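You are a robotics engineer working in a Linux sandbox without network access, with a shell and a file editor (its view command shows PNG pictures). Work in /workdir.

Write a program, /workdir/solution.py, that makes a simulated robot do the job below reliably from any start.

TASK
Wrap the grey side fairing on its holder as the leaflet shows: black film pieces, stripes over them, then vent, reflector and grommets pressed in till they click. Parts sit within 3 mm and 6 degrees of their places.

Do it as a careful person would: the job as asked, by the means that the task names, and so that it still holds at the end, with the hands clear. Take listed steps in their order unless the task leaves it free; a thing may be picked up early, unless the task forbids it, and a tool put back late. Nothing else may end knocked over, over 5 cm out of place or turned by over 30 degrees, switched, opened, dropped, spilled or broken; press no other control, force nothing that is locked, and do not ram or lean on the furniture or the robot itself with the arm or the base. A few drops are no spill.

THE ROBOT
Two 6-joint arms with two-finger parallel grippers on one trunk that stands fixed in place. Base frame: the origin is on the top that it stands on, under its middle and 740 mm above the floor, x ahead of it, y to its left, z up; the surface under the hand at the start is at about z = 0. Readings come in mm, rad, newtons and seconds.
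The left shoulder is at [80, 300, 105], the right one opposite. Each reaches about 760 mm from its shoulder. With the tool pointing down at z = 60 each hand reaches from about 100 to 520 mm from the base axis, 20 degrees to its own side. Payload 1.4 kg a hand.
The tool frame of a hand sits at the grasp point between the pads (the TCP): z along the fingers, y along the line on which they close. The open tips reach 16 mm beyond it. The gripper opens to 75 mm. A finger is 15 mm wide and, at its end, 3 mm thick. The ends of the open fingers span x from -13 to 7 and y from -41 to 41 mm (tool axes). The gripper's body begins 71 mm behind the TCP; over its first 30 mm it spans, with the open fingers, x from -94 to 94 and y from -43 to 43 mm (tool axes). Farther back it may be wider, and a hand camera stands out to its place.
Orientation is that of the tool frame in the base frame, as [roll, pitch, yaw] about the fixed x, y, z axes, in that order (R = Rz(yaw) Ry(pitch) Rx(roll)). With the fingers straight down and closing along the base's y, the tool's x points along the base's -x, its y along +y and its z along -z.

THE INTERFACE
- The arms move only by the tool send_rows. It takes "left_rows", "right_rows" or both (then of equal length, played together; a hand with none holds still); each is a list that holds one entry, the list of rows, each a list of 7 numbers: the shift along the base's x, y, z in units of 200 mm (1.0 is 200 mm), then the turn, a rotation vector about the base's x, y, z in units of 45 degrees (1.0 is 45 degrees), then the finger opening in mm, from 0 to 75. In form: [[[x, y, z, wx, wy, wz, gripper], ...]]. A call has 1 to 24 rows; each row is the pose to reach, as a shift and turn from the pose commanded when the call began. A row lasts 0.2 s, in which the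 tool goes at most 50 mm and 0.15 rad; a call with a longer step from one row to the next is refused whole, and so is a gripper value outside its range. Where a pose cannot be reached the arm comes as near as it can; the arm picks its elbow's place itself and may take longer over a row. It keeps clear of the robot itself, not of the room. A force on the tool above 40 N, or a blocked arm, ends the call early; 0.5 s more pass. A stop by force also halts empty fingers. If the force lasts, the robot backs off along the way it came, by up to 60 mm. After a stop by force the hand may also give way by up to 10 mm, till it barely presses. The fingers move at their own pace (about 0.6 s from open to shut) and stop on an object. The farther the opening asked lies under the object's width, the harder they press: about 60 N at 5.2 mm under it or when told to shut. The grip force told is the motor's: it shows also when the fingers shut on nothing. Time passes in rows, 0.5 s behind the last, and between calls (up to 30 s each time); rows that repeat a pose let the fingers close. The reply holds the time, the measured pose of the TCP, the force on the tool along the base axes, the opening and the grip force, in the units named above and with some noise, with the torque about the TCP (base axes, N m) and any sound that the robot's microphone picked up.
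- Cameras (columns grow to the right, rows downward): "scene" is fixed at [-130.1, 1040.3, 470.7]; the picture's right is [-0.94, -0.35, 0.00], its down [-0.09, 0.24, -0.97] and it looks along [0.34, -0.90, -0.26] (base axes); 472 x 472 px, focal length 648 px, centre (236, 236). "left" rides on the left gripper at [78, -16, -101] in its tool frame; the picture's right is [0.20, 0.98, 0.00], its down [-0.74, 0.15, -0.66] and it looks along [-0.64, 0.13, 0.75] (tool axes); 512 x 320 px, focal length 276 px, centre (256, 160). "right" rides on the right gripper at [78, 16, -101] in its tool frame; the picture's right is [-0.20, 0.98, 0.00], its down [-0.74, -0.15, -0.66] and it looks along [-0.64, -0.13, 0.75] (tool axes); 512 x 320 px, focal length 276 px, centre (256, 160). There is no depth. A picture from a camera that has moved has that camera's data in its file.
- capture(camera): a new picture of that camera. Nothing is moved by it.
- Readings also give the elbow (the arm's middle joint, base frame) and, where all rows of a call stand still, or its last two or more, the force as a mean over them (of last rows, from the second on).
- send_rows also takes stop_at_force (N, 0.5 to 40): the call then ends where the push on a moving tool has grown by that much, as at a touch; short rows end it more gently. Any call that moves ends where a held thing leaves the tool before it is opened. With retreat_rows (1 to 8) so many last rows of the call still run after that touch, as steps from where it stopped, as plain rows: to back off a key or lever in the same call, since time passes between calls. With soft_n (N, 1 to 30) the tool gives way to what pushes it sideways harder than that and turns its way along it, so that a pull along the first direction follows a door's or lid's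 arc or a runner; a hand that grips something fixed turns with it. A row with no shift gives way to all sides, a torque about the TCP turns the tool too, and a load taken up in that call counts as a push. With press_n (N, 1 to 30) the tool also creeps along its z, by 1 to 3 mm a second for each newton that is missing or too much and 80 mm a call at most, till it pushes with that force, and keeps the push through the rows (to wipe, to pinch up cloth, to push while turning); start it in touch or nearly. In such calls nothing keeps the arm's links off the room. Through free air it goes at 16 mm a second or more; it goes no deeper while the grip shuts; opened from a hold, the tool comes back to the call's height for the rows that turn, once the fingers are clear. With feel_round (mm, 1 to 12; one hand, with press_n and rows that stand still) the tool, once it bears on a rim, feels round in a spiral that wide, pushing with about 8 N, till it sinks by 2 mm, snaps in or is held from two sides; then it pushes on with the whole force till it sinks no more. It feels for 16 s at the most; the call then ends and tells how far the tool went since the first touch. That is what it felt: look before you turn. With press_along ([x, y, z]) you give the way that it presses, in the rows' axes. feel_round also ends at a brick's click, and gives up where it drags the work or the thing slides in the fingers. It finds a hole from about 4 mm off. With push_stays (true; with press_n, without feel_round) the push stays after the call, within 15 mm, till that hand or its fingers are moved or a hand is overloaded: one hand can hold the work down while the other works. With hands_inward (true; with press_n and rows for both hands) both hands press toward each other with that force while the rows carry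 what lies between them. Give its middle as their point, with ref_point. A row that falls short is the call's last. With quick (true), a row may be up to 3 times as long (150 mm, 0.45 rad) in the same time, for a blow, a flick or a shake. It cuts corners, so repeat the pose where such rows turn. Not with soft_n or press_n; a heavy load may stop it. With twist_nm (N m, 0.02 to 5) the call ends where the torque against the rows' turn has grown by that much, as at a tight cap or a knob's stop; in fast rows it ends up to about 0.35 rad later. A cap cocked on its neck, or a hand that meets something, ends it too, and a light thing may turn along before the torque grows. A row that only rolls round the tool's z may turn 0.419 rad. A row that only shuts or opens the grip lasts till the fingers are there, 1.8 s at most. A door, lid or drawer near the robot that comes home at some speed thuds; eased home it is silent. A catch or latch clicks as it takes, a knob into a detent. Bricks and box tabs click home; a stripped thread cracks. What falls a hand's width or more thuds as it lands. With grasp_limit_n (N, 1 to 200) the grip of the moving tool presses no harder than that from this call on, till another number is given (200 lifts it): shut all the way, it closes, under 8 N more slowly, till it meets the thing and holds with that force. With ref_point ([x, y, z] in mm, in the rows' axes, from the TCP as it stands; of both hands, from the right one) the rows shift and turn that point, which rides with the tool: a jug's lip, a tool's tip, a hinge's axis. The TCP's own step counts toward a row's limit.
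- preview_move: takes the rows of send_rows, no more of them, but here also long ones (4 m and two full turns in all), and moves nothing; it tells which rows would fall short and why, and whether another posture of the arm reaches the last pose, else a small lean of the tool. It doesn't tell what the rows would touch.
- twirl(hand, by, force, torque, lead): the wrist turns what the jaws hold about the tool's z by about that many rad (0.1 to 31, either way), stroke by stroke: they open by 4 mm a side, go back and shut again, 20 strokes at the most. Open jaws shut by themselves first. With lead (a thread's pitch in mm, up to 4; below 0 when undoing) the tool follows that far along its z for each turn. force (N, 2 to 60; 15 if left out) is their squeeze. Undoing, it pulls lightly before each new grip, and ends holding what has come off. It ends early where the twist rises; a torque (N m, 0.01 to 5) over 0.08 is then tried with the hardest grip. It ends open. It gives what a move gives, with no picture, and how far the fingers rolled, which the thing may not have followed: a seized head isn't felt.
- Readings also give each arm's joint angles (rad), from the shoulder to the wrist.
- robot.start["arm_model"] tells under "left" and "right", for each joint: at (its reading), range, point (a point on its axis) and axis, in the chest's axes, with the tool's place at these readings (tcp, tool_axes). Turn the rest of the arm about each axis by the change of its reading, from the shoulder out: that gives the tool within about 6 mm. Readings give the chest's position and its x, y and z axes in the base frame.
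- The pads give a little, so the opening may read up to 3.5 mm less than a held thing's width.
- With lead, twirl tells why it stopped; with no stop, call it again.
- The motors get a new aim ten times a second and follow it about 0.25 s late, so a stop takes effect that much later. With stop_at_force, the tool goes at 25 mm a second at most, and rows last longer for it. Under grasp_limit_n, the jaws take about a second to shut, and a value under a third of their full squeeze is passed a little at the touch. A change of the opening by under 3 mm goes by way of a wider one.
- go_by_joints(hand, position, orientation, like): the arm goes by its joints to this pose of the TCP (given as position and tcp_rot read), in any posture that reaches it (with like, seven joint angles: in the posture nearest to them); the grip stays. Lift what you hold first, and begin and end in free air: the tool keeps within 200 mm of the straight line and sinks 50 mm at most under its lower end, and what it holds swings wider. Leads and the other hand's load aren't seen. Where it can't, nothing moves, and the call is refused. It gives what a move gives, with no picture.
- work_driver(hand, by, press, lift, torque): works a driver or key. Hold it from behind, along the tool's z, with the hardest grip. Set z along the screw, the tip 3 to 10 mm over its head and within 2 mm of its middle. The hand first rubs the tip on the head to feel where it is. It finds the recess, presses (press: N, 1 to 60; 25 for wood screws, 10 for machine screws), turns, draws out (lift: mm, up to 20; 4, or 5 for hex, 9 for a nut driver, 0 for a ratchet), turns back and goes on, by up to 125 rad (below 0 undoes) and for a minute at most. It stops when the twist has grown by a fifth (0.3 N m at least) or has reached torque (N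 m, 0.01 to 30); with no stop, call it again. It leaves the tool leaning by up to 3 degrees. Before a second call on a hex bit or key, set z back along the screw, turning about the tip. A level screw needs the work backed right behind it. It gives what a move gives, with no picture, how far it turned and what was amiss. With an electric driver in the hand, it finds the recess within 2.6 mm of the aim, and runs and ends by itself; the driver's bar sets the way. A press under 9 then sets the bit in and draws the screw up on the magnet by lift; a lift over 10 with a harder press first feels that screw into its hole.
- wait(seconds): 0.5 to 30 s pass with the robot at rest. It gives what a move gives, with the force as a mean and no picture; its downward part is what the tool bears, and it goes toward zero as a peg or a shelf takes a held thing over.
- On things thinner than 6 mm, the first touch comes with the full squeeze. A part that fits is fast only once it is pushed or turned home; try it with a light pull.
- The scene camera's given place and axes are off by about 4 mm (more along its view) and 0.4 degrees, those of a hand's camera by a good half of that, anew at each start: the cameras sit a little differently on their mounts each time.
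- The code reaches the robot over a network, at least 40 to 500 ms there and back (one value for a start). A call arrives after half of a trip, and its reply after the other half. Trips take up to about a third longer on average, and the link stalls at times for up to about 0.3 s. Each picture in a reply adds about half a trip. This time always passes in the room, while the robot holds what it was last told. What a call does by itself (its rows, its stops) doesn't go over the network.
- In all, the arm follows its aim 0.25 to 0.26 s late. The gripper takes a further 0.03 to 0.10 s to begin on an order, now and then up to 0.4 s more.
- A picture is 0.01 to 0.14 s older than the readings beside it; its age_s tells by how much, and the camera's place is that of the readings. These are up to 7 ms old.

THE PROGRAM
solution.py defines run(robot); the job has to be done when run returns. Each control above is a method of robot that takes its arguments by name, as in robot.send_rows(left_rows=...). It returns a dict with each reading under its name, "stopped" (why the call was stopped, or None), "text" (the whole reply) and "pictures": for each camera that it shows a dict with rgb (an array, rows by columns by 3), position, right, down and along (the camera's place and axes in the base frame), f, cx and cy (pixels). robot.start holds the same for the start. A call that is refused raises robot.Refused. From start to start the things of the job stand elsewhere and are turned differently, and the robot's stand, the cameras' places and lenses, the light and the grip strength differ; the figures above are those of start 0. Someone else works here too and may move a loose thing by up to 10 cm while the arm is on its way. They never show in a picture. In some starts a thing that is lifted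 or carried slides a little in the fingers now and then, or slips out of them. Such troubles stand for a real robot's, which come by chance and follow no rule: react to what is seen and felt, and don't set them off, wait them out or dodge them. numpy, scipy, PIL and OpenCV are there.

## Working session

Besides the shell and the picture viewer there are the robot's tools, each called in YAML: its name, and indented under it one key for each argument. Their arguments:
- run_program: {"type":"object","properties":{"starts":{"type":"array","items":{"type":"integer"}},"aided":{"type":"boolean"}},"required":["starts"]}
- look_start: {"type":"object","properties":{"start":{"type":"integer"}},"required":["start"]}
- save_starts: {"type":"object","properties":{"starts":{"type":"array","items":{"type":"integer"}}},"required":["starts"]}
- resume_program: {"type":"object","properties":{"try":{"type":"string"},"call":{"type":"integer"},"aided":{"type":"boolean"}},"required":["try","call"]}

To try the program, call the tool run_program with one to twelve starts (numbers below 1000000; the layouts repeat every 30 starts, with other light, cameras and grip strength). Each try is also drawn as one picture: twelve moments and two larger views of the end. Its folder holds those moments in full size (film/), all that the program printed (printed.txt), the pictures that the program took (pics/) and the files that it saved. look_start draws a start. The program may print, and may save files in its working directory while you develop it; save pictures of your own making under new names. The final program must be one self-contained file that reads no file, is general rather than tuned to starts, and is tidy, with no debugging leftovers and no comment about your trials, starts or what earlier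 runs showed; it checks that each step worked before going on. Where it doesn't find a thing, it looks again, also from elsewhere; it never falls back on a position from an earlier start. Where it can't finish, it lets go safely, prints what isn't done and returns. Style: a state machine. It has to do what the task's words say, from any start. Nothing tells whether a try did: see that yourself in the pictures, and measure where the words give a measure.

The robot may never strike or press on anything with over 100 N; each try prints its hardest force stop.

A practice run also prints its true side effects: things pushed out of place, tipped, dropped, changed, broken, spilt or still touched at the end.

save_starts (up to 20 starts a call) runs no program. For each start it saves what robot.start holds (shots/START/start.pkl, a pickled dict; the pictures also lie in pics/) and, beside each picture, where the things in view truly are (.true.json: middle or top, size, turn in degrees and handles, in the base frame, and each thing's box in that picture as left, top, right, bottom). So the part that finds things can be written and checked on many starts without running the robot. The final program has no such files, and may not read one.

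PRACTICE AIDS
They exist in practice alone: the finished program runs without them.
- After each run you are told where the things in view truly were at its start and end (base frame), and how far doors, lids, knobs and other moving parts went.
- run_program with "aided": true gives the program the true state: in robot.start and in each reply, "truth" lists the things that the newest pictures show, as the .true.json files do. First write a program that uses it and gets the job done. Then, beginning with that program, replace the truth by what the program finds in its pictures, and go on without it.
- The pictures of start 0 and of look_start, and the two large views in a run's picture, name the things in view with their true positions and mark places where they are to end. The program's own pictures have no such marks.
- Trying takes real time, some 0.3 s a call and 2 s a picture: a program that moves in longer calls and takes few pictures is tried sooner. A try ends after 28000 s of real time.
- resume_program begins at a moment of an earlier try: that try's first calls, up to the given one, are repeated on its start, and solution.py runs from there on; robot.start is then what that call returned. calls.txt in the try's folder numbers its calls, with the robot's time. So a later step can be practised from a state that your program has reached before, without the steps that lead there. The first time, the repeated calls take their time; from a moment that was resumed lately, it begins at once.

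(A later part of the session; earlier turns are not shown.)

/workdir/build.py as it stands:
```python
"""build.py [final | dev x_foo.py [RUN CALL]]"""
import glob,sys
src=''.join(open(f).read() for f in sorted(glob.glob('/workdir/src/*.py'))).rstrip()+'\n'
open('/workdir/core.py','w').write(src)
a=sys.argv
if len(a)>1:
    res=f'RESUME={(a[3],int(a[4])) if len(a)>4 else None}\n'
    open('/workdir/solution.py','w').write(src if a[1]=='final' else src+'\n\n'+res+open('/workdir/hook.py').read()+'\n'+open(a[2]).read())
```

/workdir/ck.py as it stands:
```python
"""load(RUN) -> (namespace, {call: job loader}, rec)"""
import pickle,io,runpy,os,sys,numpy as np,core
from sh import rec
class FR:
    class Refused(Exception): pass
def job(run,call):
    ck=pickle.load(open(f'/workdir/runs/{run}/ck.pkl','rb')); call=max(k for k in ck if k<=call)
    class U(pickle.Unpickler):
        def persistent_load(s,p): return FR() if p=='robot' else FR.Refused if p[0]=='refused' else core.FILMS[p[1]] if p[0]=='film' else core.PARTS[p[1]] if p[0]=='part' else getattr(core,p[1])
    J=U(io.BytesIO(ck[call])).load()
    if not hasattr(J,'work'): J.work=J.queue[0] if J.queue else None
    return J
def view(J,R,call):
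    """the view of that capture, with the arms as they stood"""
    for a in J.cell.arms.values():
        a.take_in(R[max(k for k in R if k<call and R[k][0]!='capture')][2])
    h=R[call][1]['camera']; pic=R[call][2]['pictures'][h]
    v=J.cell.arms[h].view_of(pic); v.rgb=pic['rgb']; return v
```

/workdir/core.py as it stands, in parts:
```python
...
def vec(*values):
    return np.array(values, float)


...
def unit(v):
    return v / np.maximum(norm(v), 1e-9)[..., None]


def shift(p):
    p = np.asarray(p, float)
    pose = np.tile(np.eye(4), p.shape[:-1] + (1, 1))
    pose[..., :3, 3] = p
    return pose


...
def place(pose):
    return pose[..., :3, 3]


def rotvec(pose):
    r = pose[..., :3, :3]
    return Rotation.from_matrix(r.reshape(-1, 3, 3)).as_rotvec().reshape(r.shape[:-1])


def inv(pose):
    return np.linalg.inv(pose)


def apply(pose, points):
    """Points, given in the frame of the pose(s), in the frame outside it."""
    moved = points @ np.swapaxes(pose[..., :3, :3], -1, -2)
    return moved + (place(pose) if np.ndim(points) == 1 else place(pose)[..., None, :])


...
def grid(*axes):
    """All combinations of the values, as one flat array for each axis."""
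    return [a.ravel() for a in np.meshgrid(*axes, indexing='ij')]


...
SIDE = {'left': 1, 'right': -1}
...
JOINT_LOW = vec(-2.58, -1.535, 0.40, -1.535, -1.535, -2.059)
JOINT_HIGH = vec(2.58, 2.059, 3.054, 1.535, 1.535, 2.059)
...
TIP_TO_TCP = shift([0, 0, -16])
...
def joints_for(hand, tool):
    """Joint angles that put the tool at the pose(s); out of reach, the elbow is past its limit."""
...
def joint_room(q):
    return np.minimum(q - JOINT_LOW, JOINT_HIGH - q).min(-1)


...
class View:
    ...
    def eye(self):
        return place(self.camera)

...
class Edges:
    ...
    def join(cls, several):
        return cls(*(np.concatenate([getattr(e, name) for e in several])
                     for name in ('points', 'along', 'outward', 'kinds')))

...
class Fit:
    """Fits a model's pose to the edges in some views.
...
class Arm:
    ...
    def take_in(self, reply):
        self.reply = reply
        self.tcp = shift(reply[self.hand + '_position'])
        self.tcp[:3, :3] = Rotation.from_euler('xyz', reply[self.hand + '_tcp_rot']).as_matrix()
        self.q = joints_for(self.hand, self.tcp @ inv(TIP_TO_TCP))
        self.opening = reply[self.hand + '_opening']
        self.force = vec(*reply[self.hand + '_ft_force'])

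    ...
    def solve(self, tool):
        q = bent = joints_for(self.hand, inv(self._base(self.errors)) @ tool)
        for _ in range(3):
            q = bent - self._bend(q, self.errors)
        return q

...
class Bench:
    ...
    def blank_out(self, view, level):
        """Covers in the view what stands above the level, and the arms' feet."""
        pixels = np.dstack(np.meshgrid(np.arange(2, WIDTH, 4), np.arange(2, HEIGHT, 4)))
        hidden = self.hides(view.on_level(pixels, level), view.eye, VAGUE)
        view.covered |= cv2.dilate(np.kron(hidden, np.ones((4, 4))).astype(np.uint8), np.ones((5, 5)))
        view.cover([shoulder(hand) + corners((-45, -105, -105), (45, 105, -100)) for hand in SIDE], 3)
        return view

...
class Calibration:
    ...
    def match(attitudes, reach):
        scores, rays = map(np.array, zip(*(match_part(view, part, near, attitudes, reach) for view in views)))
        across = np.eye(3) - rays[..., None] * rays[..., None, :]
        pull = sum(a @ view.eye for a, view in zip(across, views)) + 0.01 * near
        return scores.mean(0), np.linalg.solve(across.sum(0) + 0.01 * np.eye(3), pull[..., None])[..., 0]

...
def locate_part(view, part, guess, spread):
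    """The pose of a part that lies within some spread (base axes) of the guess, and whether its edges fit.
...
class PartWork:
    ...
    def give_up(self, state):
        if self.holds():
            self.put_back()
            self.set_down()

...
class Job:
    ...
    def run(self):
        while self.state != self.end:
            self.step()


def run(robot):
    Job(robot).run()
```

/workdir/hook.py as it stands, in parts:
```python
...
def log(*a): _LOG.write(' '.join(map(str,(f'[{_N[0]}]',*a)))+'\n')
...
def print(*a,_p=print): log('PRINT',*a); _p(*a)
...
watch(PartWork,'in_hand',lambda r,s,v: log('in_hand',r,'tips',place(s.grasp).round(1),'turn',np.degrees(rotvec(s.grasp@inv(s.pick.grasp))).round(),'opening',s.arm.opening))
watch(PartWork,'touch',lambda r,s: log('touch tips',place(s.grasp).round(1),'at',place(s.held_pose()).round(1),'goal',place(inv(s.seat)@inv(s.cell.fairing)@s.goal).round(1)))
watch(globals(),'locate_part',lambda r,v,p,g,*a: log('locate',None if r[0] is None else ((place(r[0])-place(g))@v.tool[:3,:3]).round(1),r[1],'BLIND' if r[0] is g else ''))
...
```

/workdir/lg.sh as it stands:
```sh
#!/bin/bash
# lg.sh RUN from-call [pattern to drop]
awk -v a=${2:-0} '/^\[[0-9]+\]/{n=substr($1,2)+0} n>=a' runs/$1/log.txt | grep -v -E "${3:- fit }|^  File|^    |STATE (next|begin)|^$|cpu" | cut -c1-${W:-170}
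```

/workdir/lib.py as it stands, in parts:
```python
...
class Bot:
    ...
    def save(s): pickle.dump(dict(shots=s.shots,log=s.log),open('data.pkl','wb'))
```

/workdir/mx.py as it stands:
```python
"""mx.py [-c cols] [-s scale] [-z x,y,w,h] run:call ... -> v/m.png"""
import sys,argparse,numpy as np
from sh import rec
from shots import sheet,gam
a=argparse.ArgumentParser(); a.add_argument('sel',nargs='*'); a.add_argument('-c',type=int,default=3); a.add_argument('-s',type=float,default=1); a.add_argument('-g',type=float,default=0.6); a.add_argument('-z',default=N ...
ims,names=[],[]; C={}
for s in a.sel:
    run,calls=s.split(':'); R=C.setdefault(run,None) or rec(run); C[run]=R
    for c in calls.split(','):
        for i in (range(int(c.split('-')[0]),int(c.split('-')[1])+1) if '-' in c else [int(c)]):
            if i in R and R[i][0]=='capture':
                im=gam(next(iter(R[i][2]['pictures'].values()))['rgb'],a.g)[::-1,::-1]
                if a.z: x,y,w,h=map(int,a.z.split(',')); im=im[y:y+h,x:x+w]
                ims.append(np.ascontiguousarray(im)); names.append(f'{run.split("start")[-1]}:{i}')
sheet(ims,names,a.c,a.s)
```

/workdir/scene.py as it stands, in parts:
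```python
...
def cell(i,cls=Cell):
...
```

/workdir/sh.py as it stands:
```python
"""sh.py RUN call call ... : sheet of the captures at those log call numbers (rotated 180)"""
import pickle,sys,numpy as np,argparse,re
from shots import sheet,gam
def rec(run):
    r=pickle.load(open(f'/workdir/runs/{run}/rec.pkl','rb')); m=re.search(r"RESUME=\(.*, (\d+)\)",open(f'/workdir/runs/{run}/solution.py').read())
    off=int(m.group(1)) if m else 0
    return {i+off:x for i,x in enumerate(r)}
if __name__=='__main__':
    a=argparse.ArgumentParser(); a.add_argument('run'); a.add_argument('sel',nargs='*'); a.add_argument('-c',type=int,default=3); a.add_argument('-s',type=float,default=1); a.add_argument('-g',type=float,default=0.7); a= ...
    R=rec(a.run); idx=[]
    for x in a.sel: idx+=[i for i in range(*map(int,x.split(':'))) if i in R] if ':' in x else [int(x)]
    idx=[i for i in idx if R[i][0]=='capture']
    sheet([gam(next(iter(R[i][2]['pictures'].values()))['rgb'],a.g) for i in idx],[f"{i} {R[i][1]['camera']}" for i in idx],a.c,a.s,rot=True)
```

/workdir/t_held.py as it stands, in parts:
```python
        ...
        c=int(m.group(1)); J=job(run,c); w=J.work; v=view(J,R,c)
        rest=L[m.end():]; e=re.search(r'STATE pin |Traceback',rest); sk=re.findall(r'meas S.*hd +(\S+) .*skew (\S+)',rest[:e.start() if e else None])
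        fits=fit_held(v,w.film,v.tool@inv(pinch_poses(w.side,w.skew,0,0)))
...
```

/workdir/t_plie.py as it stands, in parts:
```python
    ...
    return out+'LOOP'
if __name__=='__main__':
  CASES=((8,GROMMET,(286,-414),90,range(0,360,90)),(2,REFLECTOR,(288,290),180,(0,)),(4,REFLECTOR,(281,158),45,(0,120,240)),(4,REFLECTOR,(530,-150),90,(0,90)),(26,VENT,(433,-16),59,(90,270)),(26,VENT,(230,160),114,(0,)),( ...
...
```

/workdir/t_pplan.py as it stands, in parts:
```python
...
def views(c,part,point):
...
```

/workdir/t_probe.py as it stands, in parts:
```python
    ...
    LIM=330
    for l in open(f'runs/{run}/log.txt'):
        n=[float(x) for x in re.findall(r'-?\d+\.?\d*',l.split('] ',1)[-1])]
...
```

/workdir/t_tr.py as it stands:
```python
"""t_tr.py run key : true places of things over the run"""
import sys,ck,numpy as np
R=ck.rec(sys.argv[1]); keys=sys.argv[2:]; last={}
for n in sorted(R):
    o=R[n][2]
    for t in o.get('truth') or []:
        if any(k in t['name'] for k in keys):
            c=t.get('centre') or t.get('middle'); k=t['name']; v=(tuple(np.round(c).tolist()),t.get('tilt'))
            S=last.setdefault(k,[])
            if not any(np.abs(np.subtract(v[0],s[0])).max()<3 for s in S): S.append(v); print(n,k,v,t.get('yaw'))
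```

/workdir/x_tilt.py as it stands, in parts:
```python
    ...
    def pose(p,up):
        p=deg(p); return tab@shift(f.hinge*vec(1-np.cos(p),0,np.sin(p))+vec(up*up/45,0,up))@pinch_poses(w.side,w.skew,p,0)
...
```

View /workdir/v/m.png

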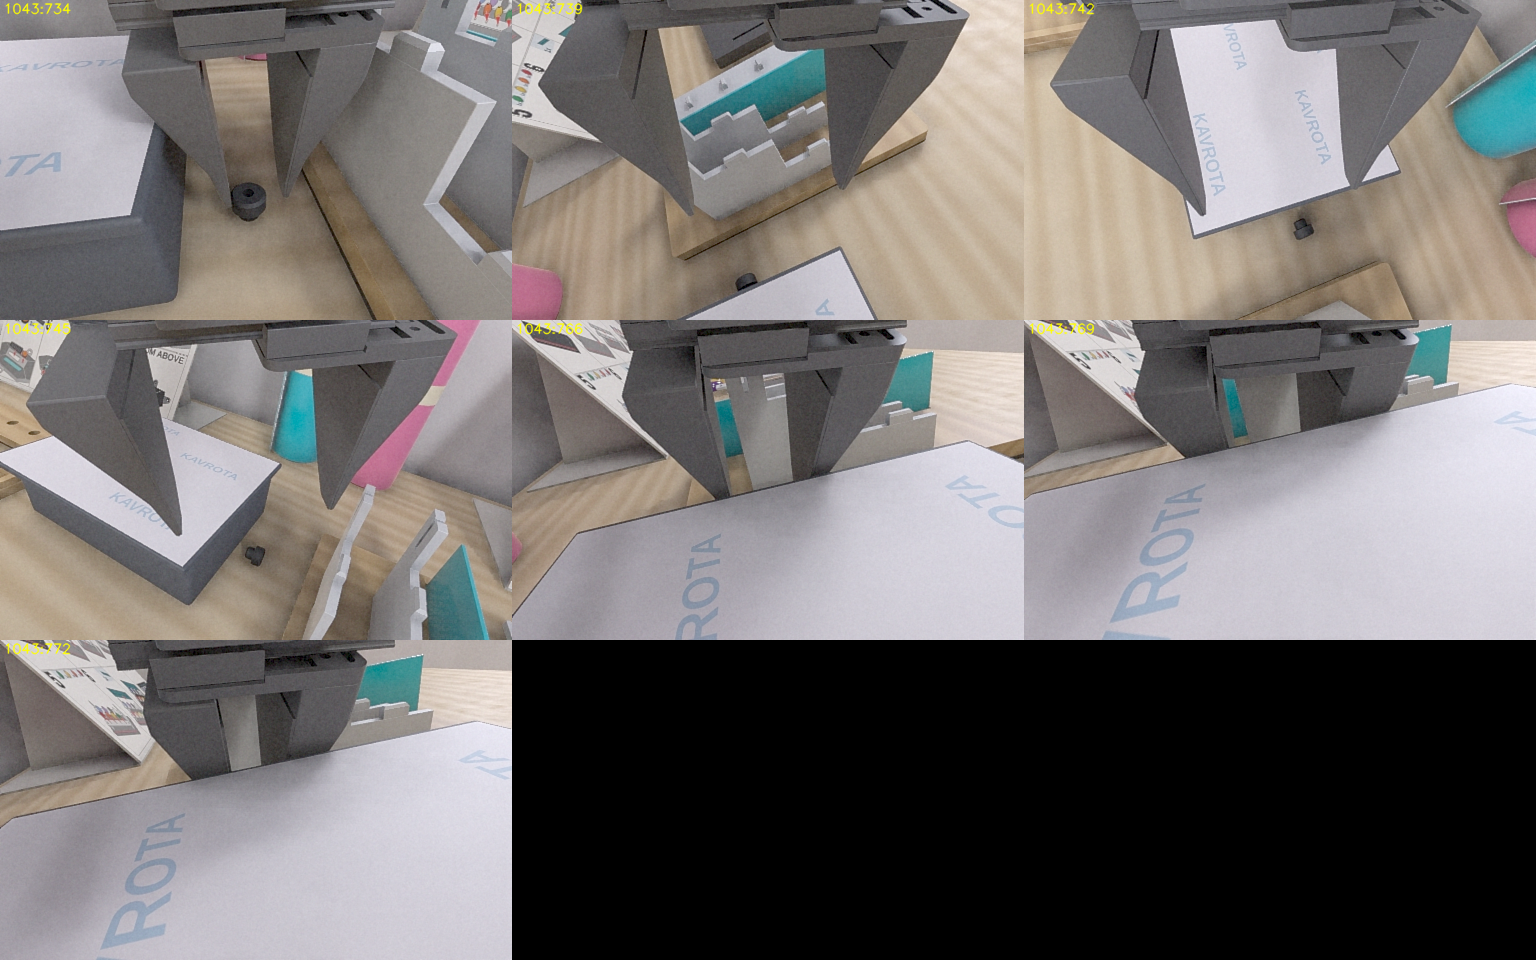

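```bash
cd /workdir && cp -r src src_063b && python3 build.py && cat > t_dep.py <<'E'
import re,glob,sys,ck,core
from core import *
np.set_printoptions(precision=1,suppress=True,linewidth=200)
def one(run):
    R=ck.rec(run); L=open(f'runs/{run}/log.txt').read().split('\n'); out=[]
    for i,l in enumerate(L):
        m=re.match(r'\[(\d+)\] STATE take (\w+)',l)
        if not m: continue
        a=int(m.group(1)); nxt=next(x for x in L[i+1:] if 'STATE' in x or 'Traceback' in x); b=int(nxt[1:nxt.index(']')])
        tt=None
        for x in L[i+1:]:
            if 'STATE take' in x or 'STATE begin' in x: break
            if 'touch tips' in x: tt=vec(*map(float,re.search(r'tips \[([^\]]+)\]',x).group(1).split())); break
        J=ck.job(run,a); w=J.work; part=w.part
        if w.pose[2,2]<0.9: continue
        caps=[k for k in range(a,b+1) if R[k][0]=='capture']
        if tt is not None or 'bring' in nxt or 'set_down' in nxt: caps=caps[:-1]
        res=[]; rays=[]; views=[]
        for k in (caps[0],caps[-1]):
            v=J.cell.bench.blank_out(ck.view(J,R,k),apply(w.pose,part.middle)[2]+3); views.append(v)
            P,ok=locate_part(v,part,w.pose,vec(3,3,0.01))
            if P is None: res.append(np.nan); continue
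            f=Fit([v],part.edges,P,(8,8,8,0.004,0.004,0.004 if part.round else 0.06),(4,3,2,2))
            res.append((apply(f.pose,part.middle)-apply(w.pose,part.middle))[2]); rays.append((v.eye,unit(apply(f.pose,part.middle)-v.eye)))
        tri=np.nan
        if len(rays)==2:
            A=[np.eye(3)-np.outer(r,r) for e,r in rays]; p=np.linalg.solve(sum(A)+1e-9*np.eye(3),sum(a@e for a,(e,r) in zip(A,rays))); tri=p[2]-apply(w.pose,part.middle)[2]
        ref=np.nan
        if tt is not None:
            ref=(place(views[-1].tool)-place(w.pose))[2]-tt[2]
        out.append('%s %d %s low %5.1f | touch %5.1f | size %5.1f %5.1f | par %5.1f  %s'%(run[4:],a,part.name[0],apply(w.pose,part.points)[:,2].min(),ref,res[0],res[1],tri,nxt.split()[2] if 'STATE' in nxt else 'crash'))
    return out
from multiprocessing import Pool
if __name__=='__main__':
    with Pool(2) as p:
        for o in p.map(one,[d[5:] for d in sorted(glob.glob('runs/063_*'))]): print('\n'.join(o))
E
time python3 t_dep.py
```

```text
start1022 477 v low   0.6 | touch  -1.8 | size  -4.0  -4.0 | par   2.4  bring
start1022 524 r low  -0.3 | touch   1.0 | size  -2.7  -3.7 | par   3.9  bring
start1022 559 g low  -1.0 | touch   2.9 | size  -1.0   0.6 | par  -2.9  bring
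start1022 635 g low  -0.7 | touch  -1.4 | size  -1.6  -1.9 | par   2.5  bring
start1023 477 v low   0.4 | touch   1.0 | size  -3.6  -3.6 | par   2.0  bring
start1023 516 r low   0.3 | touch   0.6 | size  -2.2  -2.4 | par   1.8  bring
start1023 554 g low   5.1 | touch   nan | size   0.2   nan | par   nan  look_again
start1023 637 g low   3.1 | touch   4.7 | size  -1.2  -1.3 | par  -7.5  bring
start1023 693 g low   1.0 | touch   nan | size  -1.8  -3.4 | par  -8.3  bring
start1023 722 g low   3.3 | touch   1.4 | size  -2.1  -1.8 | par  -1.1  bring
start1027 502 v low   0.1 | touch   0.9 | size  -5.3  -4.5 | par   1.5  bring
start1027 528 r low  -1.0 | touch  -0.8 | size  -3.6  -4.0 | par   5.8  bring
start1027 560 g low  -1.8 | touch  -0.7 | size  -3.4  -3.8 | par -19.7  bring
start1027 590 g low  -0.5 | touch   5.6 | size  -2.6  -2.2 | par  -4.0  bring
start1028 503 v low  -1.8 | touch   0.7 | size  -6.9  -6.9 | par  -9.5  bring
start1028 532 r low  -2.3 | touch   0.9 | size  -1.0  -1.7 | par   4.3  bring
start1028 567 g low  10.5 | touch   1.1 | size  -3.2  -2.0 | par  -7.8  bring
start1028 608 g low   4.9 | touch   2.2 | size  -2.7  -1.0 | par   1.0  bring
start1028 678 g low  -3.2 | touch  -0.9 | size  -4.9   0.0 | par  32.7  bring
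start1029 519 v low  -0.5 | touch  -1.9 | size  -2.8  -3.2 | par   3.8  bring
start1029 553 r low  -1.6 | touch   4.7 | size  -1.7   0.1 | par   6.1  bring
start1029 589 g low  -2.0 | touch  -0.7 | size  -0.6  -1.3 | par -17.5  bring
start1029 659 g low   0.2 | touch  -1.9 | size  -4.1  -2.5 | par  -6.3  bring
start1029 684 g low   2.6 | touch  -1.9 | size  -0.5  -0.9 | par   6.1  bring
start1029 716 g low  -0.5 | touch   0.6 | size  -4.2  -2.9 | par   4.3  bring
start1033 476 v low   0.9 | touch   0.4 | size  -4.3  -4.5 | par  -4.3  bring
start1033 517 v low   3.1 | touch  -1.0 | size  -2.9  -1.9 | par  -2.5  bring
start1033 558 r low  -0.5 | touch   nan | size  -2.4  -3.0 | par  -2.0  bring
start1033 581 r low   0.4 | touch   1.6 | size  -0.4  -0.6 | par  -6.9  bring
start1033 618 g low   0.5 | touch   0.3 | size  -0.6  -1.2 | par   7.5  bring
start1033 650 g low   1.1 | touch   nan | size   0.9  -0.0 | par   1.6  crash
start1041 497 v low  13.8 | touch   nan | size -10.5  -5.2 | par  19.0  look_again
start1041 516 v low  -0.3 | touch   nan | size  -0.0  -0.0 | par  -7.8  look_again
start1041 537 v low   8.1 | touch  -0.8 | size  -5.4  -5.2 | par  -6.4  bring
start1041 564 r low  -2.0 | touch   nan | size   0.0  -2.2 | par  -2.4  bring
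start1041 586 r low  -1.8 | touch   3.9 | size   0.9   0.0 | par   1.3  bring
start1041 624 g low  -2.5 | touch   0.1 | size  -1.6  -1.3 | par  -1.2  bring
start1041 652 g low   9.3 | touch   1.4 | size  -1.8  -0.8 | par  -2.2  bring
start1041 698 g low  -1.8 | touch  -4.2 | size  -2.5  -2.4 | par -11.0  bring
start1043 484 v low  -0.7 | touch   1.6 | size  -2.5  -1.7 | par  -2.0  bring
start1043 511 r low  -2.3 | touch   0.7 | size  -4.4  -4.7 | par -10.3  bring
start1043 547 g low  -0.9 | touch   2.4 | size   0.1   1.1 | par  -1.4  bring
start1043 727 g low  -3.0 | touch   nan | size  -3.0  -3.0 | par   2.1  look_again
start1045 482 v low   9.8 | touch   nan | size  -3.2  -3.0 | par  -2.2  bring
start1045 505 v low   0.2 | touch  -1.4 | size  -6.3  -4.3 | par   4.6  bring
start1045 532 r low   2.1 | touch  -4.1 | size  -2.2  -4.7 | par -17.8  bring
start1045 566 g low   1.7 | touch  -0.5 | size  -2.6  -0.2 | par   2.1  bring
start1045 598 g low   0.4 | touch  -0.0 | size  -3.0  -1.2 | par   1.7  bring
start1045 655 g low   2.4 | touch  -2.4 | size  -4.5  -3.1 | par  -9.7  bring
start1046 489 v low   5.3 | touch   nan | size   4.3   2.0 | par  -7.7  look_again
start1046 511 v low   3.2 | touch   nan | size   2.4   1.9 | par  -6.0  look_again
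start1047 462 v low   0.8 | touch  -0.1 | size  -4.3  -3.8 | par   2.7  bring
start1047 499 r low  -1.7 | touch   4.1 | size   1.1  -0.1 | par  -1.7  bring
start1047 536 g low  -1.6 | touch   2.3 | size  -0.4   0.8 | par   0.8  bring
start1047 764 g low  -1.9 | touch   2.9 | size  -1.3  -0.5 | par  -7.6  bring
start1049 514 v low  -2.1 | touch  -0.3 | size -12.9   1.3 | par  11.3  bring
start1049 541 r low  -2.2 | touch   3.3 | size  -0.8  -1.1 | par  -4.7  bring
start1049 578 g low  -4.4 | touch  -1.9 | size  -5.3  -5.6 | par  -8.8  bring
start1049 710 g low  -2.3 | touch   4.4 | size  -5.1  -5.6 | par -18.2  bring
real	0m5.923s
user	0m9.742s
sys	0m0.872s
```

```bash
cd /workdir && python3 mx.py -c 4 -s 2 -z 160,110,190,190 063_start1033:648-657,558-566 063_start1045:482-490 063_start1023:554-558 ; W=200 ./lg.sh 063_start1033 470 " fit |scan" | head -75; python3 t_tr.py 063_start1033 grommet vent refl
```

```text
[473] examine vent [155. 252.  11.] ('vent', array([154.1, 252.7,   8.3]), 'tilt 3')
[473] STATE approach vent t 1148.1
[473] plan vent left vent cost 6.0 lean 0 roll -6 op 38 pick z [-0.1   0.12 -0.99] x [-0.73 -0.69 -0.01] place z [-0. -0. -1.] x [ 0.04  1.   -0.  ] [315.  20.  42.]
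[476] locate [-0.3 -0.  -0. ] True 
[476] STATE take vent t 1160.0
[479] locate [-0.1  0.1 -0. ] True 
[482] locate [ 1.9 -0.3  0.1] True 
[482] in_hand True tips [17.4  0.4  6.9] turn [0. 0. 0.] opening 17.3
[482] STATE bring vent t 1169.6
[484] locate [-1.5 -0.9 -0.1] False 
[484] in_hand False tips [15.9  1.3  6.8] turn [0. 0. 0.] opening 17.3
[484] STATE touch vent t 1175.7
[487] locate [-0.7 -3.5 -0. ] False 
[487] in_hand False tips [15.2  4.8  6.8] turn [0. 0. 0.] opening 17.1
[487] touch tips [15.2  4.8  6.8] at [-7.1  2.5  7.2] goal [ 0.6 -0.7 -0.6]
[487] STATE slide vent t 1180.9
[489] probe [0. 0.] -> [-7.48 -0.48  7.51] turn [0.38 0.82 0.38] F [-0.2  1.4  3.4] 
[491] probe [0. 2.] -> [-7.36  1.94  7.39] turn [0.27 0.84 0.21] F [-0.6  1.   2.8] 
[493] probe [ 0. -2.] -> [-6.05 -2.46  7.34] turn [0.72 0.69 0.22] F [-0.8  2.1  3. ] 
[493] STATE touch vent t 1206.6
[496] locate [-0.   5.9 -0.1] True 
[496] in_hand True tips [15.2 -1.   6.7] turn [0. 0. 1.] opening 17.0
[496] touch tips [15.  -1.   7.1] at [-7.6  0.4  7.1] goal [ 0.9 -0.1 -1.3]
[496] STATE slide vent t 1211.2
[498] probe [0. 0.] -> [-7.17 -0.89  6.99] turn [0.56 0.68 0.09] F [-0.7  1.6  2.4] 
[500] probe [0. 2.] -> [-7.81  1.48  7.9 ] turn [0.45 0.87 0.1 ] F [-0.6  1.7  4. ] 
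[502] probe [ 0. -2.] -> [-8.02 -2.51  8.15] turn [0.28 0.85 0.09] F [-0.1  0.9  3.6] 
[502] STATE touch vent t 1236.9
[502] PRINT Trouble: the vent does not find its hole
[502] STATE put_back vent t 1236.9
[502] STATE set_down vent t 1236.9
[507] STATE look_again vent t 1249.7
[513] examine vent [190.  80.   9.] ('vent', array([192. ,  82.3,  12.1]), 'tilt 3')
[513] STATE approach vent t 1260.1
[513] plan vent right vent cost 0.3 lean -10 roll 0 op 38 pick z [ 0.21  0.09 -0.97] x [-0.86 -0.45 -0.23] place z [ 0.01  0.17 -0.98] x [-0.04 -0.98 -0.17] [315.  20.  42.]
[517] locate [ 1.  -0.1  0. ] True 
[517] STATE take vent t 1274.6
[520] locate [ 0.4 -0.1  0. ] True 
[523] locate [-1.1 -0.1  0.1] True 
[523] in_hand True tips [-0.1 -0.1  6.5] turn [-0.  0. -1.] opening 14.4
[523] STATE bring vent t 1284.4
[525] locate [16.3  1.2 -0.7] False 
[525] in_hand False tips [-16.3   1.4   8.7] turn [-0.  0. -1.] opening 14.4
[525] STATE touch vent t 1288.3
[528] locate [-13.2  -1.7   0.2] True 
[528] in_hand True tips [-3.2 -0.7  6.6] turn [-0.  0.  1.] opening 14.4
[528] touch tips [-2.4 -0.8  7.7] at [-6.7 -4.3  7. ] goal [ 0.   1.4 -0.4]
[528] STATE slide vent t 1293.5
[530] probe [0. 0.] -> [-8.22  0.98  6.92] turn [0.92 2.   0.23] F [0.2 1.3 4.6] 
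[532] probe [0. 2.] -> [-8.08  2.34  7.06] turn [0.84 2.24 0.11] F [1.1 1.1 4.7] 
[534] probe [ 0. -2.] -> [-7.48 -1.05  6.44] turn [0.69 1.81 0.07] F [-0.6  2.2  3.5] 
[534] STATE touch vent t 1319.2
[537] locate [-1.1  4.7  0.2] False 
[537] in_hand False tips [-1.5  3.9  7.6] turn [-0.  0.  1.] opening 14.6
[537] touch tips [-2.   4.   6.9] at [7.4 0.9 7.1] goal [-0.8  0.5 -0.6]
[537] STATE slide vent t 1324.0
[539] probe [0. 0.] -> [ 1.96 -3.3  -0.17] turn [-0.49 -0.55 -0.59] F [-2.   1.1  2.5] 
[539] STATE push_home vent t 1332.9
[540]   ! send_rows ['right_rows'] heard: snap
[540] push -10.0 force [0.6 1.3 8.8] part-goal [ 0.4  -5.89 -4.06] op 14.6 snap
[543] STATE check vent t 1339.0
[551] examine reflector [531.  54.  11.] ('reflector', array([531.6,  50. ,   8.2]), 'tilt 0')
[551] STATE approach reflector t 1358.5
[551] plan reflector left reflector cost 0.4 lean -20 roll 0 op 39 pick z [ 0.34  0.01 -0.94] x [-0.94 -0.03 -0.34] place z [-0.1  -0.33 -0.94] x [ 0.28  0.9  -0.34] [313. -29.  42.]
[554] locate [-0.6 -0.2 -0. ] True 
[556] locate [ 0.1  0.6 -0. ] True 
[558] locate [-0.2  0.8 -0. ] True 
[558] STATE take reflector t 1370.1
[561] locate [0.3 0.4 0. ] True 
[564] locate [ 0.8  3.5 -0. ] False 
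[564] in_hand False tips [2.  0.  0.6] turn [ 0. -0.  0.] opening 22.6
[564] STATE bring reflector t 1379.5
[566] locate [2.4 1.9 1.3] False 
[566] in_hand False tips [2.  0.  0.6] turn [ 0. -0.  0.] opening 22.6
[566] PRINT Trouble: the reflector sits askew in the fingers
0 black vent grille ((149.0, 255.0, 10.0), 0) 45.0
0 orange reflector ((535.0, 70.0, 10.0), 0) -136.0
0 rubber grommet ((248.0, 195.0, 9.0), 0) 51.0
0 rubber grommet ((430.0, 86.0, 9.0), 0) 29.0
0 rubber grommet ((522.0, -113.0, 9.0), 0) 31.0
481 black vent grille ((154.0, 251.0, 41.0), 3) 45.0
483 black vent grille ((321.0, 30.0, 80.0), 5) -90.0
485 black vent grille ((327.0, 40.0, 54.0), 3) -90.0
488 black vent grille ((325.0, 43.0, 52.0), 1) -89.0
489 black vent grille ((325.0, 41.0, 57.0), 12) -88.0
491 black vent grille ((328.0, 41.0, 57.0), 12) -89.0
493 black vent grille ((323.0, 38.0, 57.0), 12) -89.0
494 black vent grille ((321.0, 39.0, 61.0), 11) -89.0
495 black vent grille ((320.0, 39.0, 56.0), 11) -89.0
497 black vent grille ((320.0, 40.0, 52.0), 0) -89.0
503 black vent grille ((193.0, 88.0, 48.0), 11) -147.0
504 black vent grille ((193.0, 88.0, 16.0), 13) -147.0
522 black vent grille ((187.0, 83.0, 46.0), 12) -146.0
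526 black vent grille ((315.0, 40.0, 63.0), 9) -89.0
527 black vent grille ((316.0, 39.0, 56.0), 9) -90.0
529 black vent grille ((321.0, 45.0, 53.0), 1) -88.0
535 black vent grille ((325.0, 25.0, 63.0), 9) -88.0
536 black vent grille ((326.0, 25.0, 55.0), 8) -88.0
538 black vent grille ((322.0, 33.0, 52.0), 5) -88.0
539 black vent grille ((320.0, 32.0, 47.0), 5) -89.0
563 orange reflector ((524.0, 70.0, 41.0), 1) -137.0
565 orange reflector ((322.0, -18.0, 75.0), 1) 114.0
567 orange reflector ((193.0, 85.0, 45.0), 1) 72.0
568 orange reflector ((192.0, 86.0, 10.0), 1) 71.0
588 orange reflector ((193.0, 85.0, 41.0), 0) 71.0
592 orange reflector ((315.0, -18.0, 58.0), 1) 127.0
593 orange reflector ((315.0, -19.0, 52.0), 1) 126.0
595 orange reflector ((323.0, -17.0, 52.0), 1) 126.0
597 orange reflector ((321.0, -17.0, 44.0), 1) 126.0
623 rubber grommet ((426.0, 87.0, 38.0), 1) 23.0
625 rubber grommet ((251.0, 61.0, 56.0), 1) 8.0
627 rubber grommet ((252.0, 69.0, 37.0), 1) 8.0
628 orange reflector ((318.0, -17.0, 47.0), 4) 126.0
628 rubber grommet ((251.0, 68.0, 32.0), 1) 8.0
630 rubber grommet ((250.0, 63.0, 31.0), 1) 8.0
633 black vent grille ((317.0, 32.0, 50.0), 6) -90.0
635 rubber grommet ((249.0, 63.0, 25.0), 0) 8.0
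656 rubber grommet ((253.0, 209.0, 9.0), 90) -28.0
658 rubber grommet ((249.0, 209.0, 9.0), 86) -28.0
```

View /workdir/v/m.png

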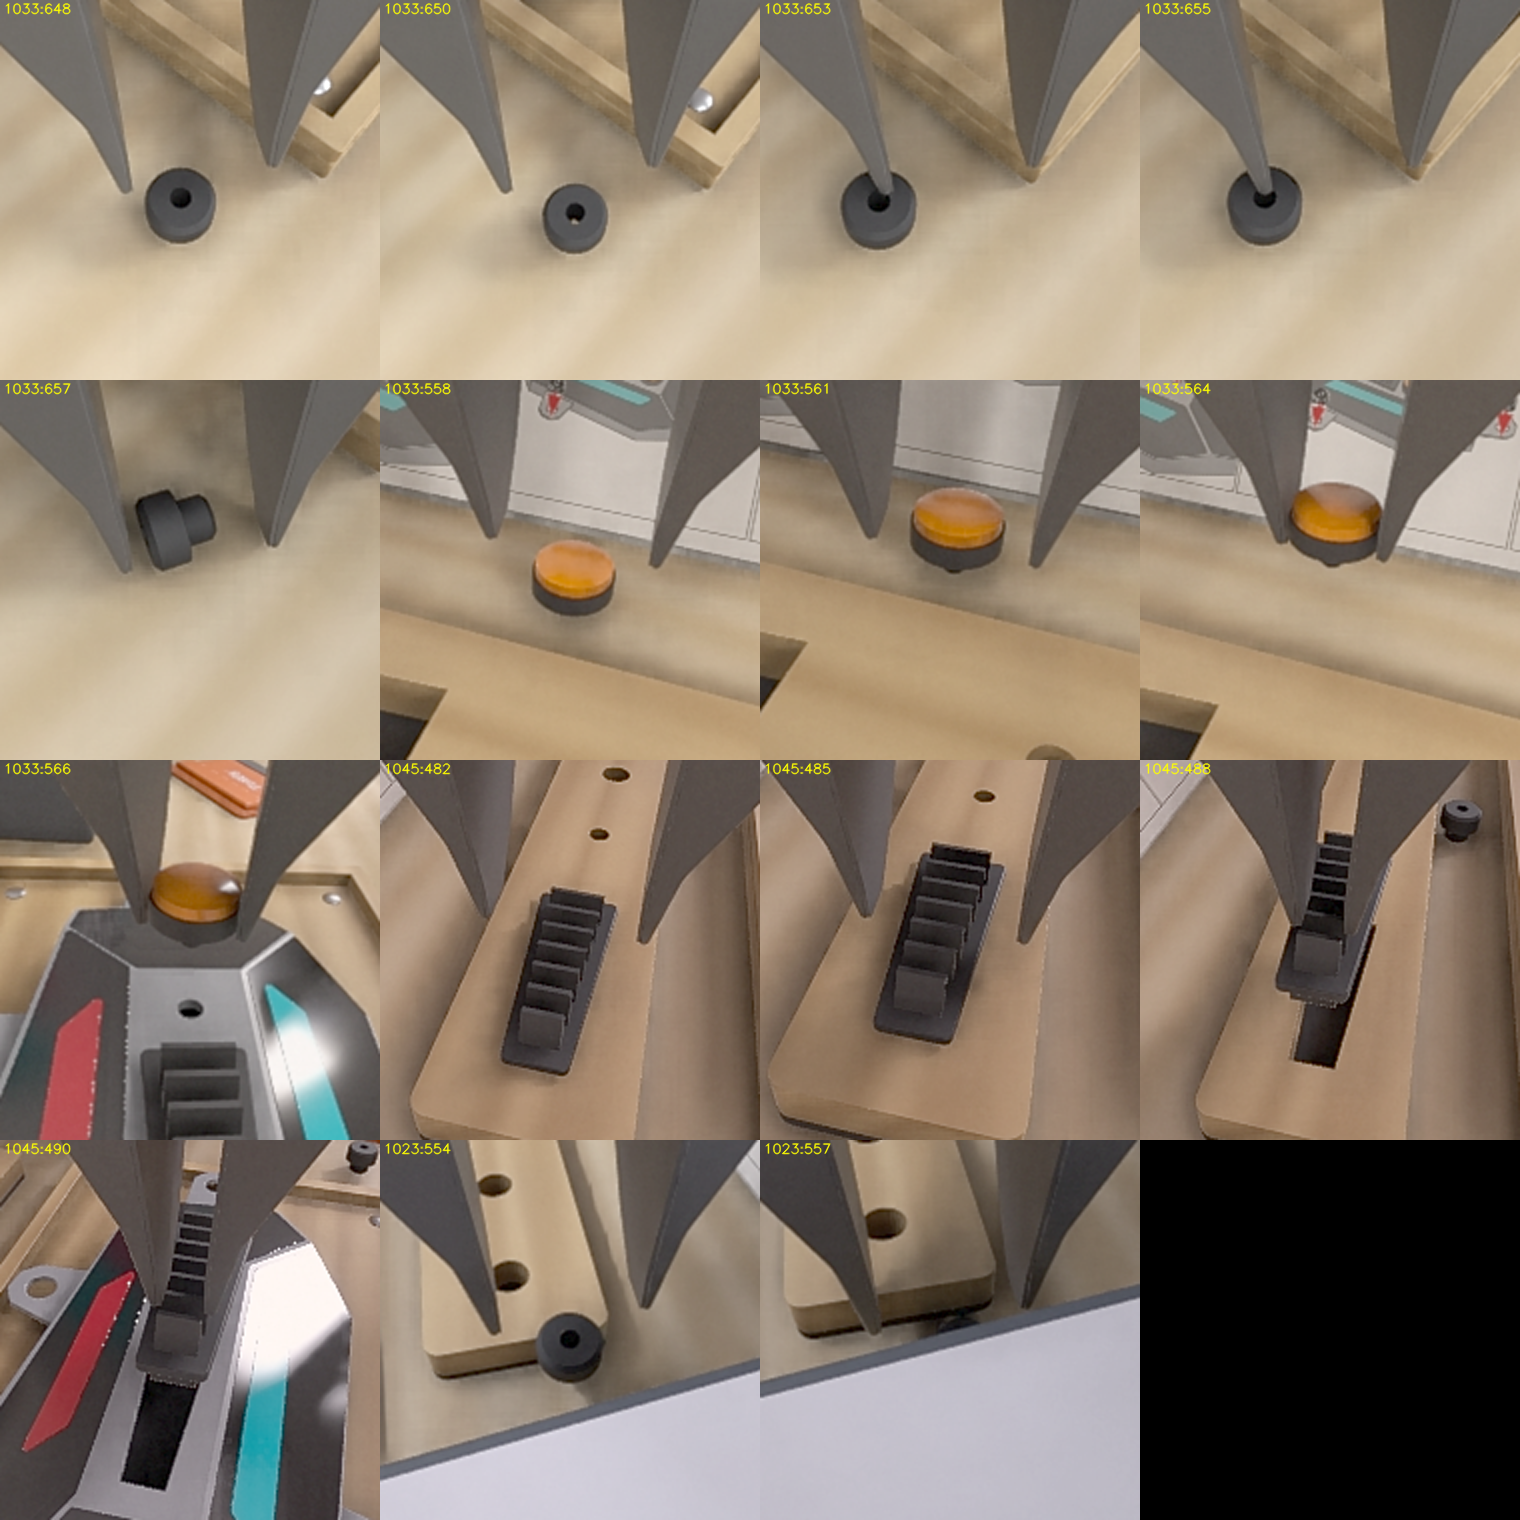

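```bash
cd /workdir && cat > t_side.py <<'E'
import ck,sys,re,glob
from core import *
np.set_printoptions(precision=1,suppress=True,linewidth=200)
for run,a,b in (('063_start1033',644,658),('063_start1041',490,505)):
    R=ck.rec(run); L=open(f'runs/{run}/log.txt').read()
    t=[int(x) for x in re.findall(r'\[(\d+)\] STATE take',L) if a<=int(x)<=b][0]
    J=ck.job(run,t); w=J.work; arm=w.arm; h=arm.hand; T=w.taking
    print(run,h,'room at take',joint_room(arm.solve(T)),'q',np.degrees(arm.solve(T)))
    for c in range(a+1,b+1):
        n,k,o=R[c]
        if n=='capture' or h+'_rows' not in k: continue
        arm.take_in(o); rows=np.array(k[h+'_rows'][0])
        print(c,len(rows),'cmd',rows[-1,:3]*200,rows[-1,3:6]*45,'tool in taking',place(inv(T)@arm.tool),np.degrees(rotvec(inv(T)@arm.tool)),'F',arm.force,'q',np.degrees(arm.q),[l for l in o['text'].split('\n') if 'reach' in l or 'stopped' in l])
print(np.degrees(JOINT_LOW),np.degrees(JOINT_HIGH))
E
python3 t_side.py
```

```text
063_start1033 right room at take 0.2865332782461756 q [ 63.1  57.2  42.2  71.5 -12.7 101.3]
646 18 cmd [-105.   583.  -151.9] [ 33.   47.3 -38.3] tool in taking [ 10.9  43.3 -53.6] [-10.6   1.6  -2.1] F [-0.4 -0.7 -1.8] q [ 62.3  60.4  24.9  74.8 -12.3 100.6] []
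647 8 cmd [-18.3 -36.3 -30.2] [-9.5  5.3  0.2] tool in taking [ -3.5  -4.2 -17.3] [ 1.7 -0.1  0.2] F [ 1.1  2.6 -0.3] q [ 62.3  59.   34.9  78.8 -12.9 100.5] []
649 5 cmd [ 3.7  4.5 13.4] [ 1.6 -1.4 -0.3] tool in taking [ -0.3  -0.6 -30.9] [-0.3  0.1  0.2] F [-0.9 -1.5 -2.4] q [ 62.4  57.4  34.8  78.5 -12.7 100.9] []
651 3 cmd [ -3.4   2.6 -17.6] [-0.4  0.2  0.2] tool in taking [ -3.7 -15.8 -14.9] [ 3.8 -0.7  0.9] F [ 0.6  1.5 -0.6] q [ 62.7  57.8  37.7  79.5 -12.7 101.1] []
652 8 cmd [ 4.  16.  -9.1] [ 3.8 -1.9  0.2] tool in taking [ -3.8 -19.7 -10.8] [ 4. -1.  1.] F [-0.5 -2.   0.2] q [ 62.9  56.4  41.2  77.6 -12.5 101.3] []
654 8 cmd [ 6.3 21.2 -8.7] [ 4.1 -1.4  0.3] tool in taking [ -3.1 -16.1  -9.3] [ 3.6 -0.7  0.6] F [-0.2 -4.8  5. ] q [ 62.9  57.1  40.2  77.3 -12.7 101. ] []
656 8 cmd [ 6.3 18.1 -6.6] [ 3.3 -1.6 -0.1] tool in taking [ 5.3 12.3  9.8] [-1.4  0.7 -0.9] F [ 0.  -2.6  2.6] q [ 63.5  60.2  38.5  70.4 -13.1 101.1] []
658 2 cmd [0. 0. 0.] [0. 0. 0.] tool in taking [ 6.3 15.  10. ] [-2.   0.9 -0.8] F [ 0.4 -0.4  2.6] q [ 63.5  60.3  38.5  69.8 -13.1 101.3] []
063_start1041 left room at take 0.2867795355053102 q [-35.8  52.7  44.4  71.5   8.8  48.7]
491 13 cmd [ 4.9  0.8 18.1] [  9.7  -3.4 -88.7] tool in taking [-21.3  23.  -19.2] [-3.7 -3.1  1.4] F [ 3.3 -2.2  0. ] q [-35.8  58.4  28.7  76.6   9.   49.5] []
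492 6 cmd [-19.8  13.5   5.2] [3.6 3.9 0.4] tool in taking [-21.6  15.6 -30.7] [-3.7 -2.6  1.7] F [-0.6  0.1 -1.9] q [-36.3  56.5  29.5  77.8   8.5  49.3] []
494 5 cmd [-12.4  16.9  -8.2] [2.8 4.4 0.1] tool in taking [-19.1  13.9 -30.1] [-3.2 -2.2  1.6] F [-1.6  0.1 -2.1] q [-36.3  56.4  29.9  78.2   8.5  49.3] ['left hand out of reach, approached as far as the arm can: row 1 (row 1: joint 4 at its end (1 is at the shoulder); short by 7.0 mm and 0.035 rad)']
496 5 cmd [-11.5  15.2  -4.8] [2.2 3.7 0.1] tool in taking [  3.9  -9.1 -29. ] [1.6 1.2 0.7] F [-3.   2.6 -2.2] q [-35.7  53.   37.4  80.2   8.8  49.6] []
498 3 cmd [ 10.3  -6.3 -11.3] [-1.5 -1.7  1.3] tool in taking [  4.7  -4.1 -13.8] [ 2.1  1.6 -0.2] F [ 2.5 -1.5  0.2] q [-35.5  55.8  35.6  79.8   8.8  49.1] []
499 6 cmd [  2.1  -9.3 -11.8] [-1.6 -2.1 -0.3] tool in taking [ 14.  -21.1  -5.1] [ 4.5  3.3 -0.6] F [ 0.7 -1.1  0.2] q [-35.9  52.7  44.1  77.5   8.9  48.7] []
501 9 cmd [ 23.  -15.2  -1. ] [-3.  -4.9  1.5] tool in taking [-2.7  2.4 -0.1] [-0.7 -0.3 -1.4] F [-0.2 -1.1 -0.1] q [-35.9  53.2  43.4  71.3   8.6  47.1] []
503 5 cmd [-3.  1.  1.] [ 0.1  0.5 -2.8] tool in taking [-1.2 -0.1  1.5] [0.2 0.  0.7] F [ 1.3 -0.3  0.5] q [-35.9  53.1  43.8  71.7   8.9  49.2] []
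505 2 cmd [0. 0. 0.] [ 0. -0. -0.] tool in taking [-2.9 -0.4 -2.3] [ 0.1 -0.2  1. ] F [-1.3  0.9  0.1] q [-36.   53.   43.2  72.3   9.   49.4] []
[-147.8  -87.9   22.9  -87.9  -87.9 -118. ] [147.8 118.  175.   87.9  87.9 118. ]
```

```bash
cd /workdir && sed -n 1,44p src/b_arm.py; cat > t_q4.py <<'E'
import glob,numpy as np,ck
from core import *
np.set_printoptions(precision=1,suppress=True,linewidth=200)
Q=[]
for d in sorted(glob.glob('runs/06[023]_*')):
    R=ck.rec(d[5:])
    for c in sorted(R):
        n,k,o=R[c]
        if n!='send_rows': continue
        for h in SIDE:
            if h+'_rows' in k:
                T=shift(o[h+'_position']); T[:3,:3]=Rotation.from_euler('xyz',o[h+'_tcp_rot']).as_matrix()
                q=np.degrees(joints_for(h,T@inv(TIP_TO_TCP))); Q.append(np.r_[q,SIDE[h],'joint 4' in o['text'],int(d[5:8]),int(d.split('start')[1]),c])
Q=np.array(Q); np.save('v/Q.npy',Q); print(len(Q)); print(np.percentile(Q[:,:6],[0,0.1,1,99,99.9,100],axis=0))
import matplotlib; matplotlib.use('Agg'); import matplotlib.pyplot as P
f,a=P.subplots(1,2,figsize=(14,6)); m=Q[:,3]>66
for ax,j in zip(a,(5,4)):
    ax.scatter(Q[m,j],Q[m,3],c=np.where(Q[m,7]>0,'r',np.where(Q[m,6]>0,'b','g')),s=6); ax.grid(); ax.set_xlabel('q%d'%(j+1))
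P.savefig('v/q4.png')
E
python3 t_q4.py; python3 - <<'E'
from sh import rec
R=rec('063_start1041'); print([j['range'] for j in R[0][2]['arm_model']['left']['joints']] if 'joints' in R[0][2]['arm_model']['left'] else R[0][2]['arm_model']['left'])
for c in (491,492,494,496,498,499,501): print(R[c][2]['left_joint angles'] if 'left_joint angles' in R[c][2] else [k for k in R[c][2]], R[c][2].get('left_moment'))
E
```

```text
# --------------------------------------------------------------------------- shape of an arm

SIDE = {'left': 1, 'right': -1}
JOINT_AXES = (Z, Y, Y, Y, X, Z)
JOINT_LOW = vec(-2.58, -1.535, 0.40, -1.535, -1.535, -2.059)
JOINT_HIGH = vec(2.58, 2.059, 3.054, 1.535, 1.535, 2.059)
LINKS = np.array([(20, 0, 0), (0, 0, 264.03), (-60.03, 0, 245), (0, 0, 74.04), (0, 0, 0)], float)
WRIST_TO_TIP = vec(44, 0, 182.28)
TIP_TO_TCP = shift([0, 0, -16])
LINK_MASSES = ((1, 1.4, (0, 0, 132)), (2, 1.0, (-30, 0, 122)), (3, 0.45, (0, 0, 37)),
               (4, 0.4, (0, 0, 0)), (5, 0.7, (15, 0, 70)))
# Balls (link, x, y, z, radius) that cover the arm behind the gripper.
ARM_BALLS = np.array([(1, 0, 0, 90, 48), (1, 0, 0, 150, 48), (1, 0, 0, 210, 52), (2, -15, 0, 0, 68),
                      (2, -60, 0, 50, 52), (2, -60, 0, 105, 44), (2, -60, 0, 155, 42),
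                      (2, -60, 0, 200, 42), (3, 0, 0, 0, 50), (3, -62, 0, 66, 54),
                      (5, 0, 0, -5, 40), (5, 0, 0, 28, 38), (5, 0, 0, 60, 38)], float)
WRIST_BALL = 9
# Balls round an arm's foot, from its shoulder.
FOOT_BALLS = np.array([(0, 0, -25, 69), (0, 0, -60, 69), (0, 40, -55, 62), (0, -40, -55, 62)], float)
# Cuts through a finger of the shut gripper: z, then from where to where it reaches in x and in y.
FINGER = np.array([(0, -6, 5.6, 0.2, 3.1), (-21.3, -24, 5.7, 0.4, 5.4), (-51, -51, 6.3, 2.4, 16.7),
                   (-61, -66, 6, 2, 25), (-68, -90, 6, 0, 28), (-82, -93, 6, 0, 28)])
GRIPPER_BODY = ((-93, -44, -102), (5, 44, -80))
# What comes lowest when the hand leans: its camera, or the back of its body.
HAND_ENDS = np.array([(81, 0, -122), (-86, -30, -88), (-86, 30, -88)])


def shoulder(hand):
    return vec(60, 300 * SIDE[hand], 105)


def link_poses(hand, q):
    """Poses of the six links and, last, of the tool, for joint angles q[..., 6]."""
    poses = [shift(shoulder(hand)) @ turn(Z, q[..., 0])]
    for joint in range(1, 6):
        poses.append(poses[-1] @ shift(LINKS[joint - 1]) @ turn(JOINT_AXES[joint], q[..., joint]))
    return poses + [poses[-1] @ shift(WRIST_TO_TIP)]


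def joints_for(hand, tool):
    """Joint angles that put the tool at the pose(s); out of reach, the elbow is past its limit."""
    wrist = apply(tool, -WRIST_TO_TIP) - shoulder(hand)
    swing = np.arctan2(wrist[..., 1], wrist[..., 0])
    m = turn(Z, -swing) @ tool
{'at': [0.00716, 0.44506, 0.0, 1.36397, 1.3439, 1.56661, 0.00733], 'range': [[-2.58309, 3.01942], [-1.53589, 2.05949], [0.0, 0.0], [0.03491, 3.05433], [-1.53589, 1.53589], [0.03491, 3.10669], [-2.05949, 2.05949]], 'point': [[60.0, 300.0, -40.9], [80.0, 299.8, 0.0], [80.0, 299.8, 0.0], [193.7, 299.0, 238.3], [445.9, 297.2, 238.8], [484.5, 296.9, 164.4], [444.7, 297.1, 129.5]], 'axis': [[0.0, 0.0, -1.0], [0.0072, 1.0, 0.0], [0.0, 0.0, 0.0], [0.0072, 1.0, 0.0], [0.0072, 1.0, 0.0], [0.9999, -0.0072, -0.0112], [0.0113, 0.0041, 0.9999]], 'slides': [False, False, False, False, False, False, False], 'tcp': [399.2, 296.5, -1.0], 'tool_axes': [[-0.9999, -0.0002, 0.0113], [-0.0002, 1.0, -0.004], [-0.0113, -0.0041, -0.9999]]}
[0.625, 1.018, 0.0, 0.503, 1.337, 1.414, -0.864] [-0.09, -0.19, 0.03]
[0.634, 0.988, 0.0, 0.515, 1.36, 1.421, -0.86] [-0.28, -0.38, -0.04]
[0.634, 0.981, 0.0, 0.529, 1.36, 1.422, -0.86] [-0.25, -0.35, 0.01]
[0.623, 0.927, 0.0, 0.649, 1.401, 1.417, -0.867] [-0.2, -0.3, 0.07]
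[0.62, 0.974, 0.0, 0.623, 1.393, 1.417, -0.855] [-0.13, -0.19, -0.03]
[0.627, 0.92, 0.0, 0.77, 1.351, 1.415, -0.848] [0.02, -0.01, 0.02]
[0.627, 0.93, 0.0, 0.752, 1.246, 1.421, -0.822] [0.04, 0.0, -0.03]Traceback (most recent call last):
  File "/workdir/t_q4.py", line 6, in <module>
    R=ck.rec(d[5:])
  File "/workdir/sh.py", line 5, in rec
    r=pickle.load(open(f'/workdir/runs/{run}/rec.pkl','rb')); m=re.search(r"RESUME=\(.*, (\d+)\)",open(f'/workdir/runs/{run}/solution.py').read())
                  ~~~~^^^^^^^^^^^^^^^^^^^^^^^^^^^^^^^^^^^^^
FileNotFoundError: [Errno 2] No such file or directory: '/workdir/runs/060_start1/rec.pkl'
```

```bash
cd /workdir && sed -i 's/06\[023\]/06[23]/' t_q4.py && python3 t_q4.py
```

```text
9070
[[ -85.8  -72.4   24.2  -41.8  -70.7 -117.3]
 [ -80.1  -64.4   27.7  -36.6  -65.9 -116.5]
 [ -73.1  -54.7   37.3  -12.9  -57.4 -108.9]
 [  74.4   57.1  163.6   82.7   55.7  107.7]
 [  89.4   61.3  166.3   87.1   63.3  113.1]
 [  95.1   65.   168.5   88.    68.7  117. ]]Traceback (most recent call last):
  File "/workdir/t_q4.py", line 15, in <module>
    import matplotlib; matplotlib.use('Agg'); import matplotlib.pyplot as P
    ^^^^^^^^^^^^^^^^^
ModuleNotFoundError: No module named 'matplotlib'
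```

View /workdir/v/q4.png

```text
The path /workdir/v/q4.png does not exist. Please provide a valid path.
```

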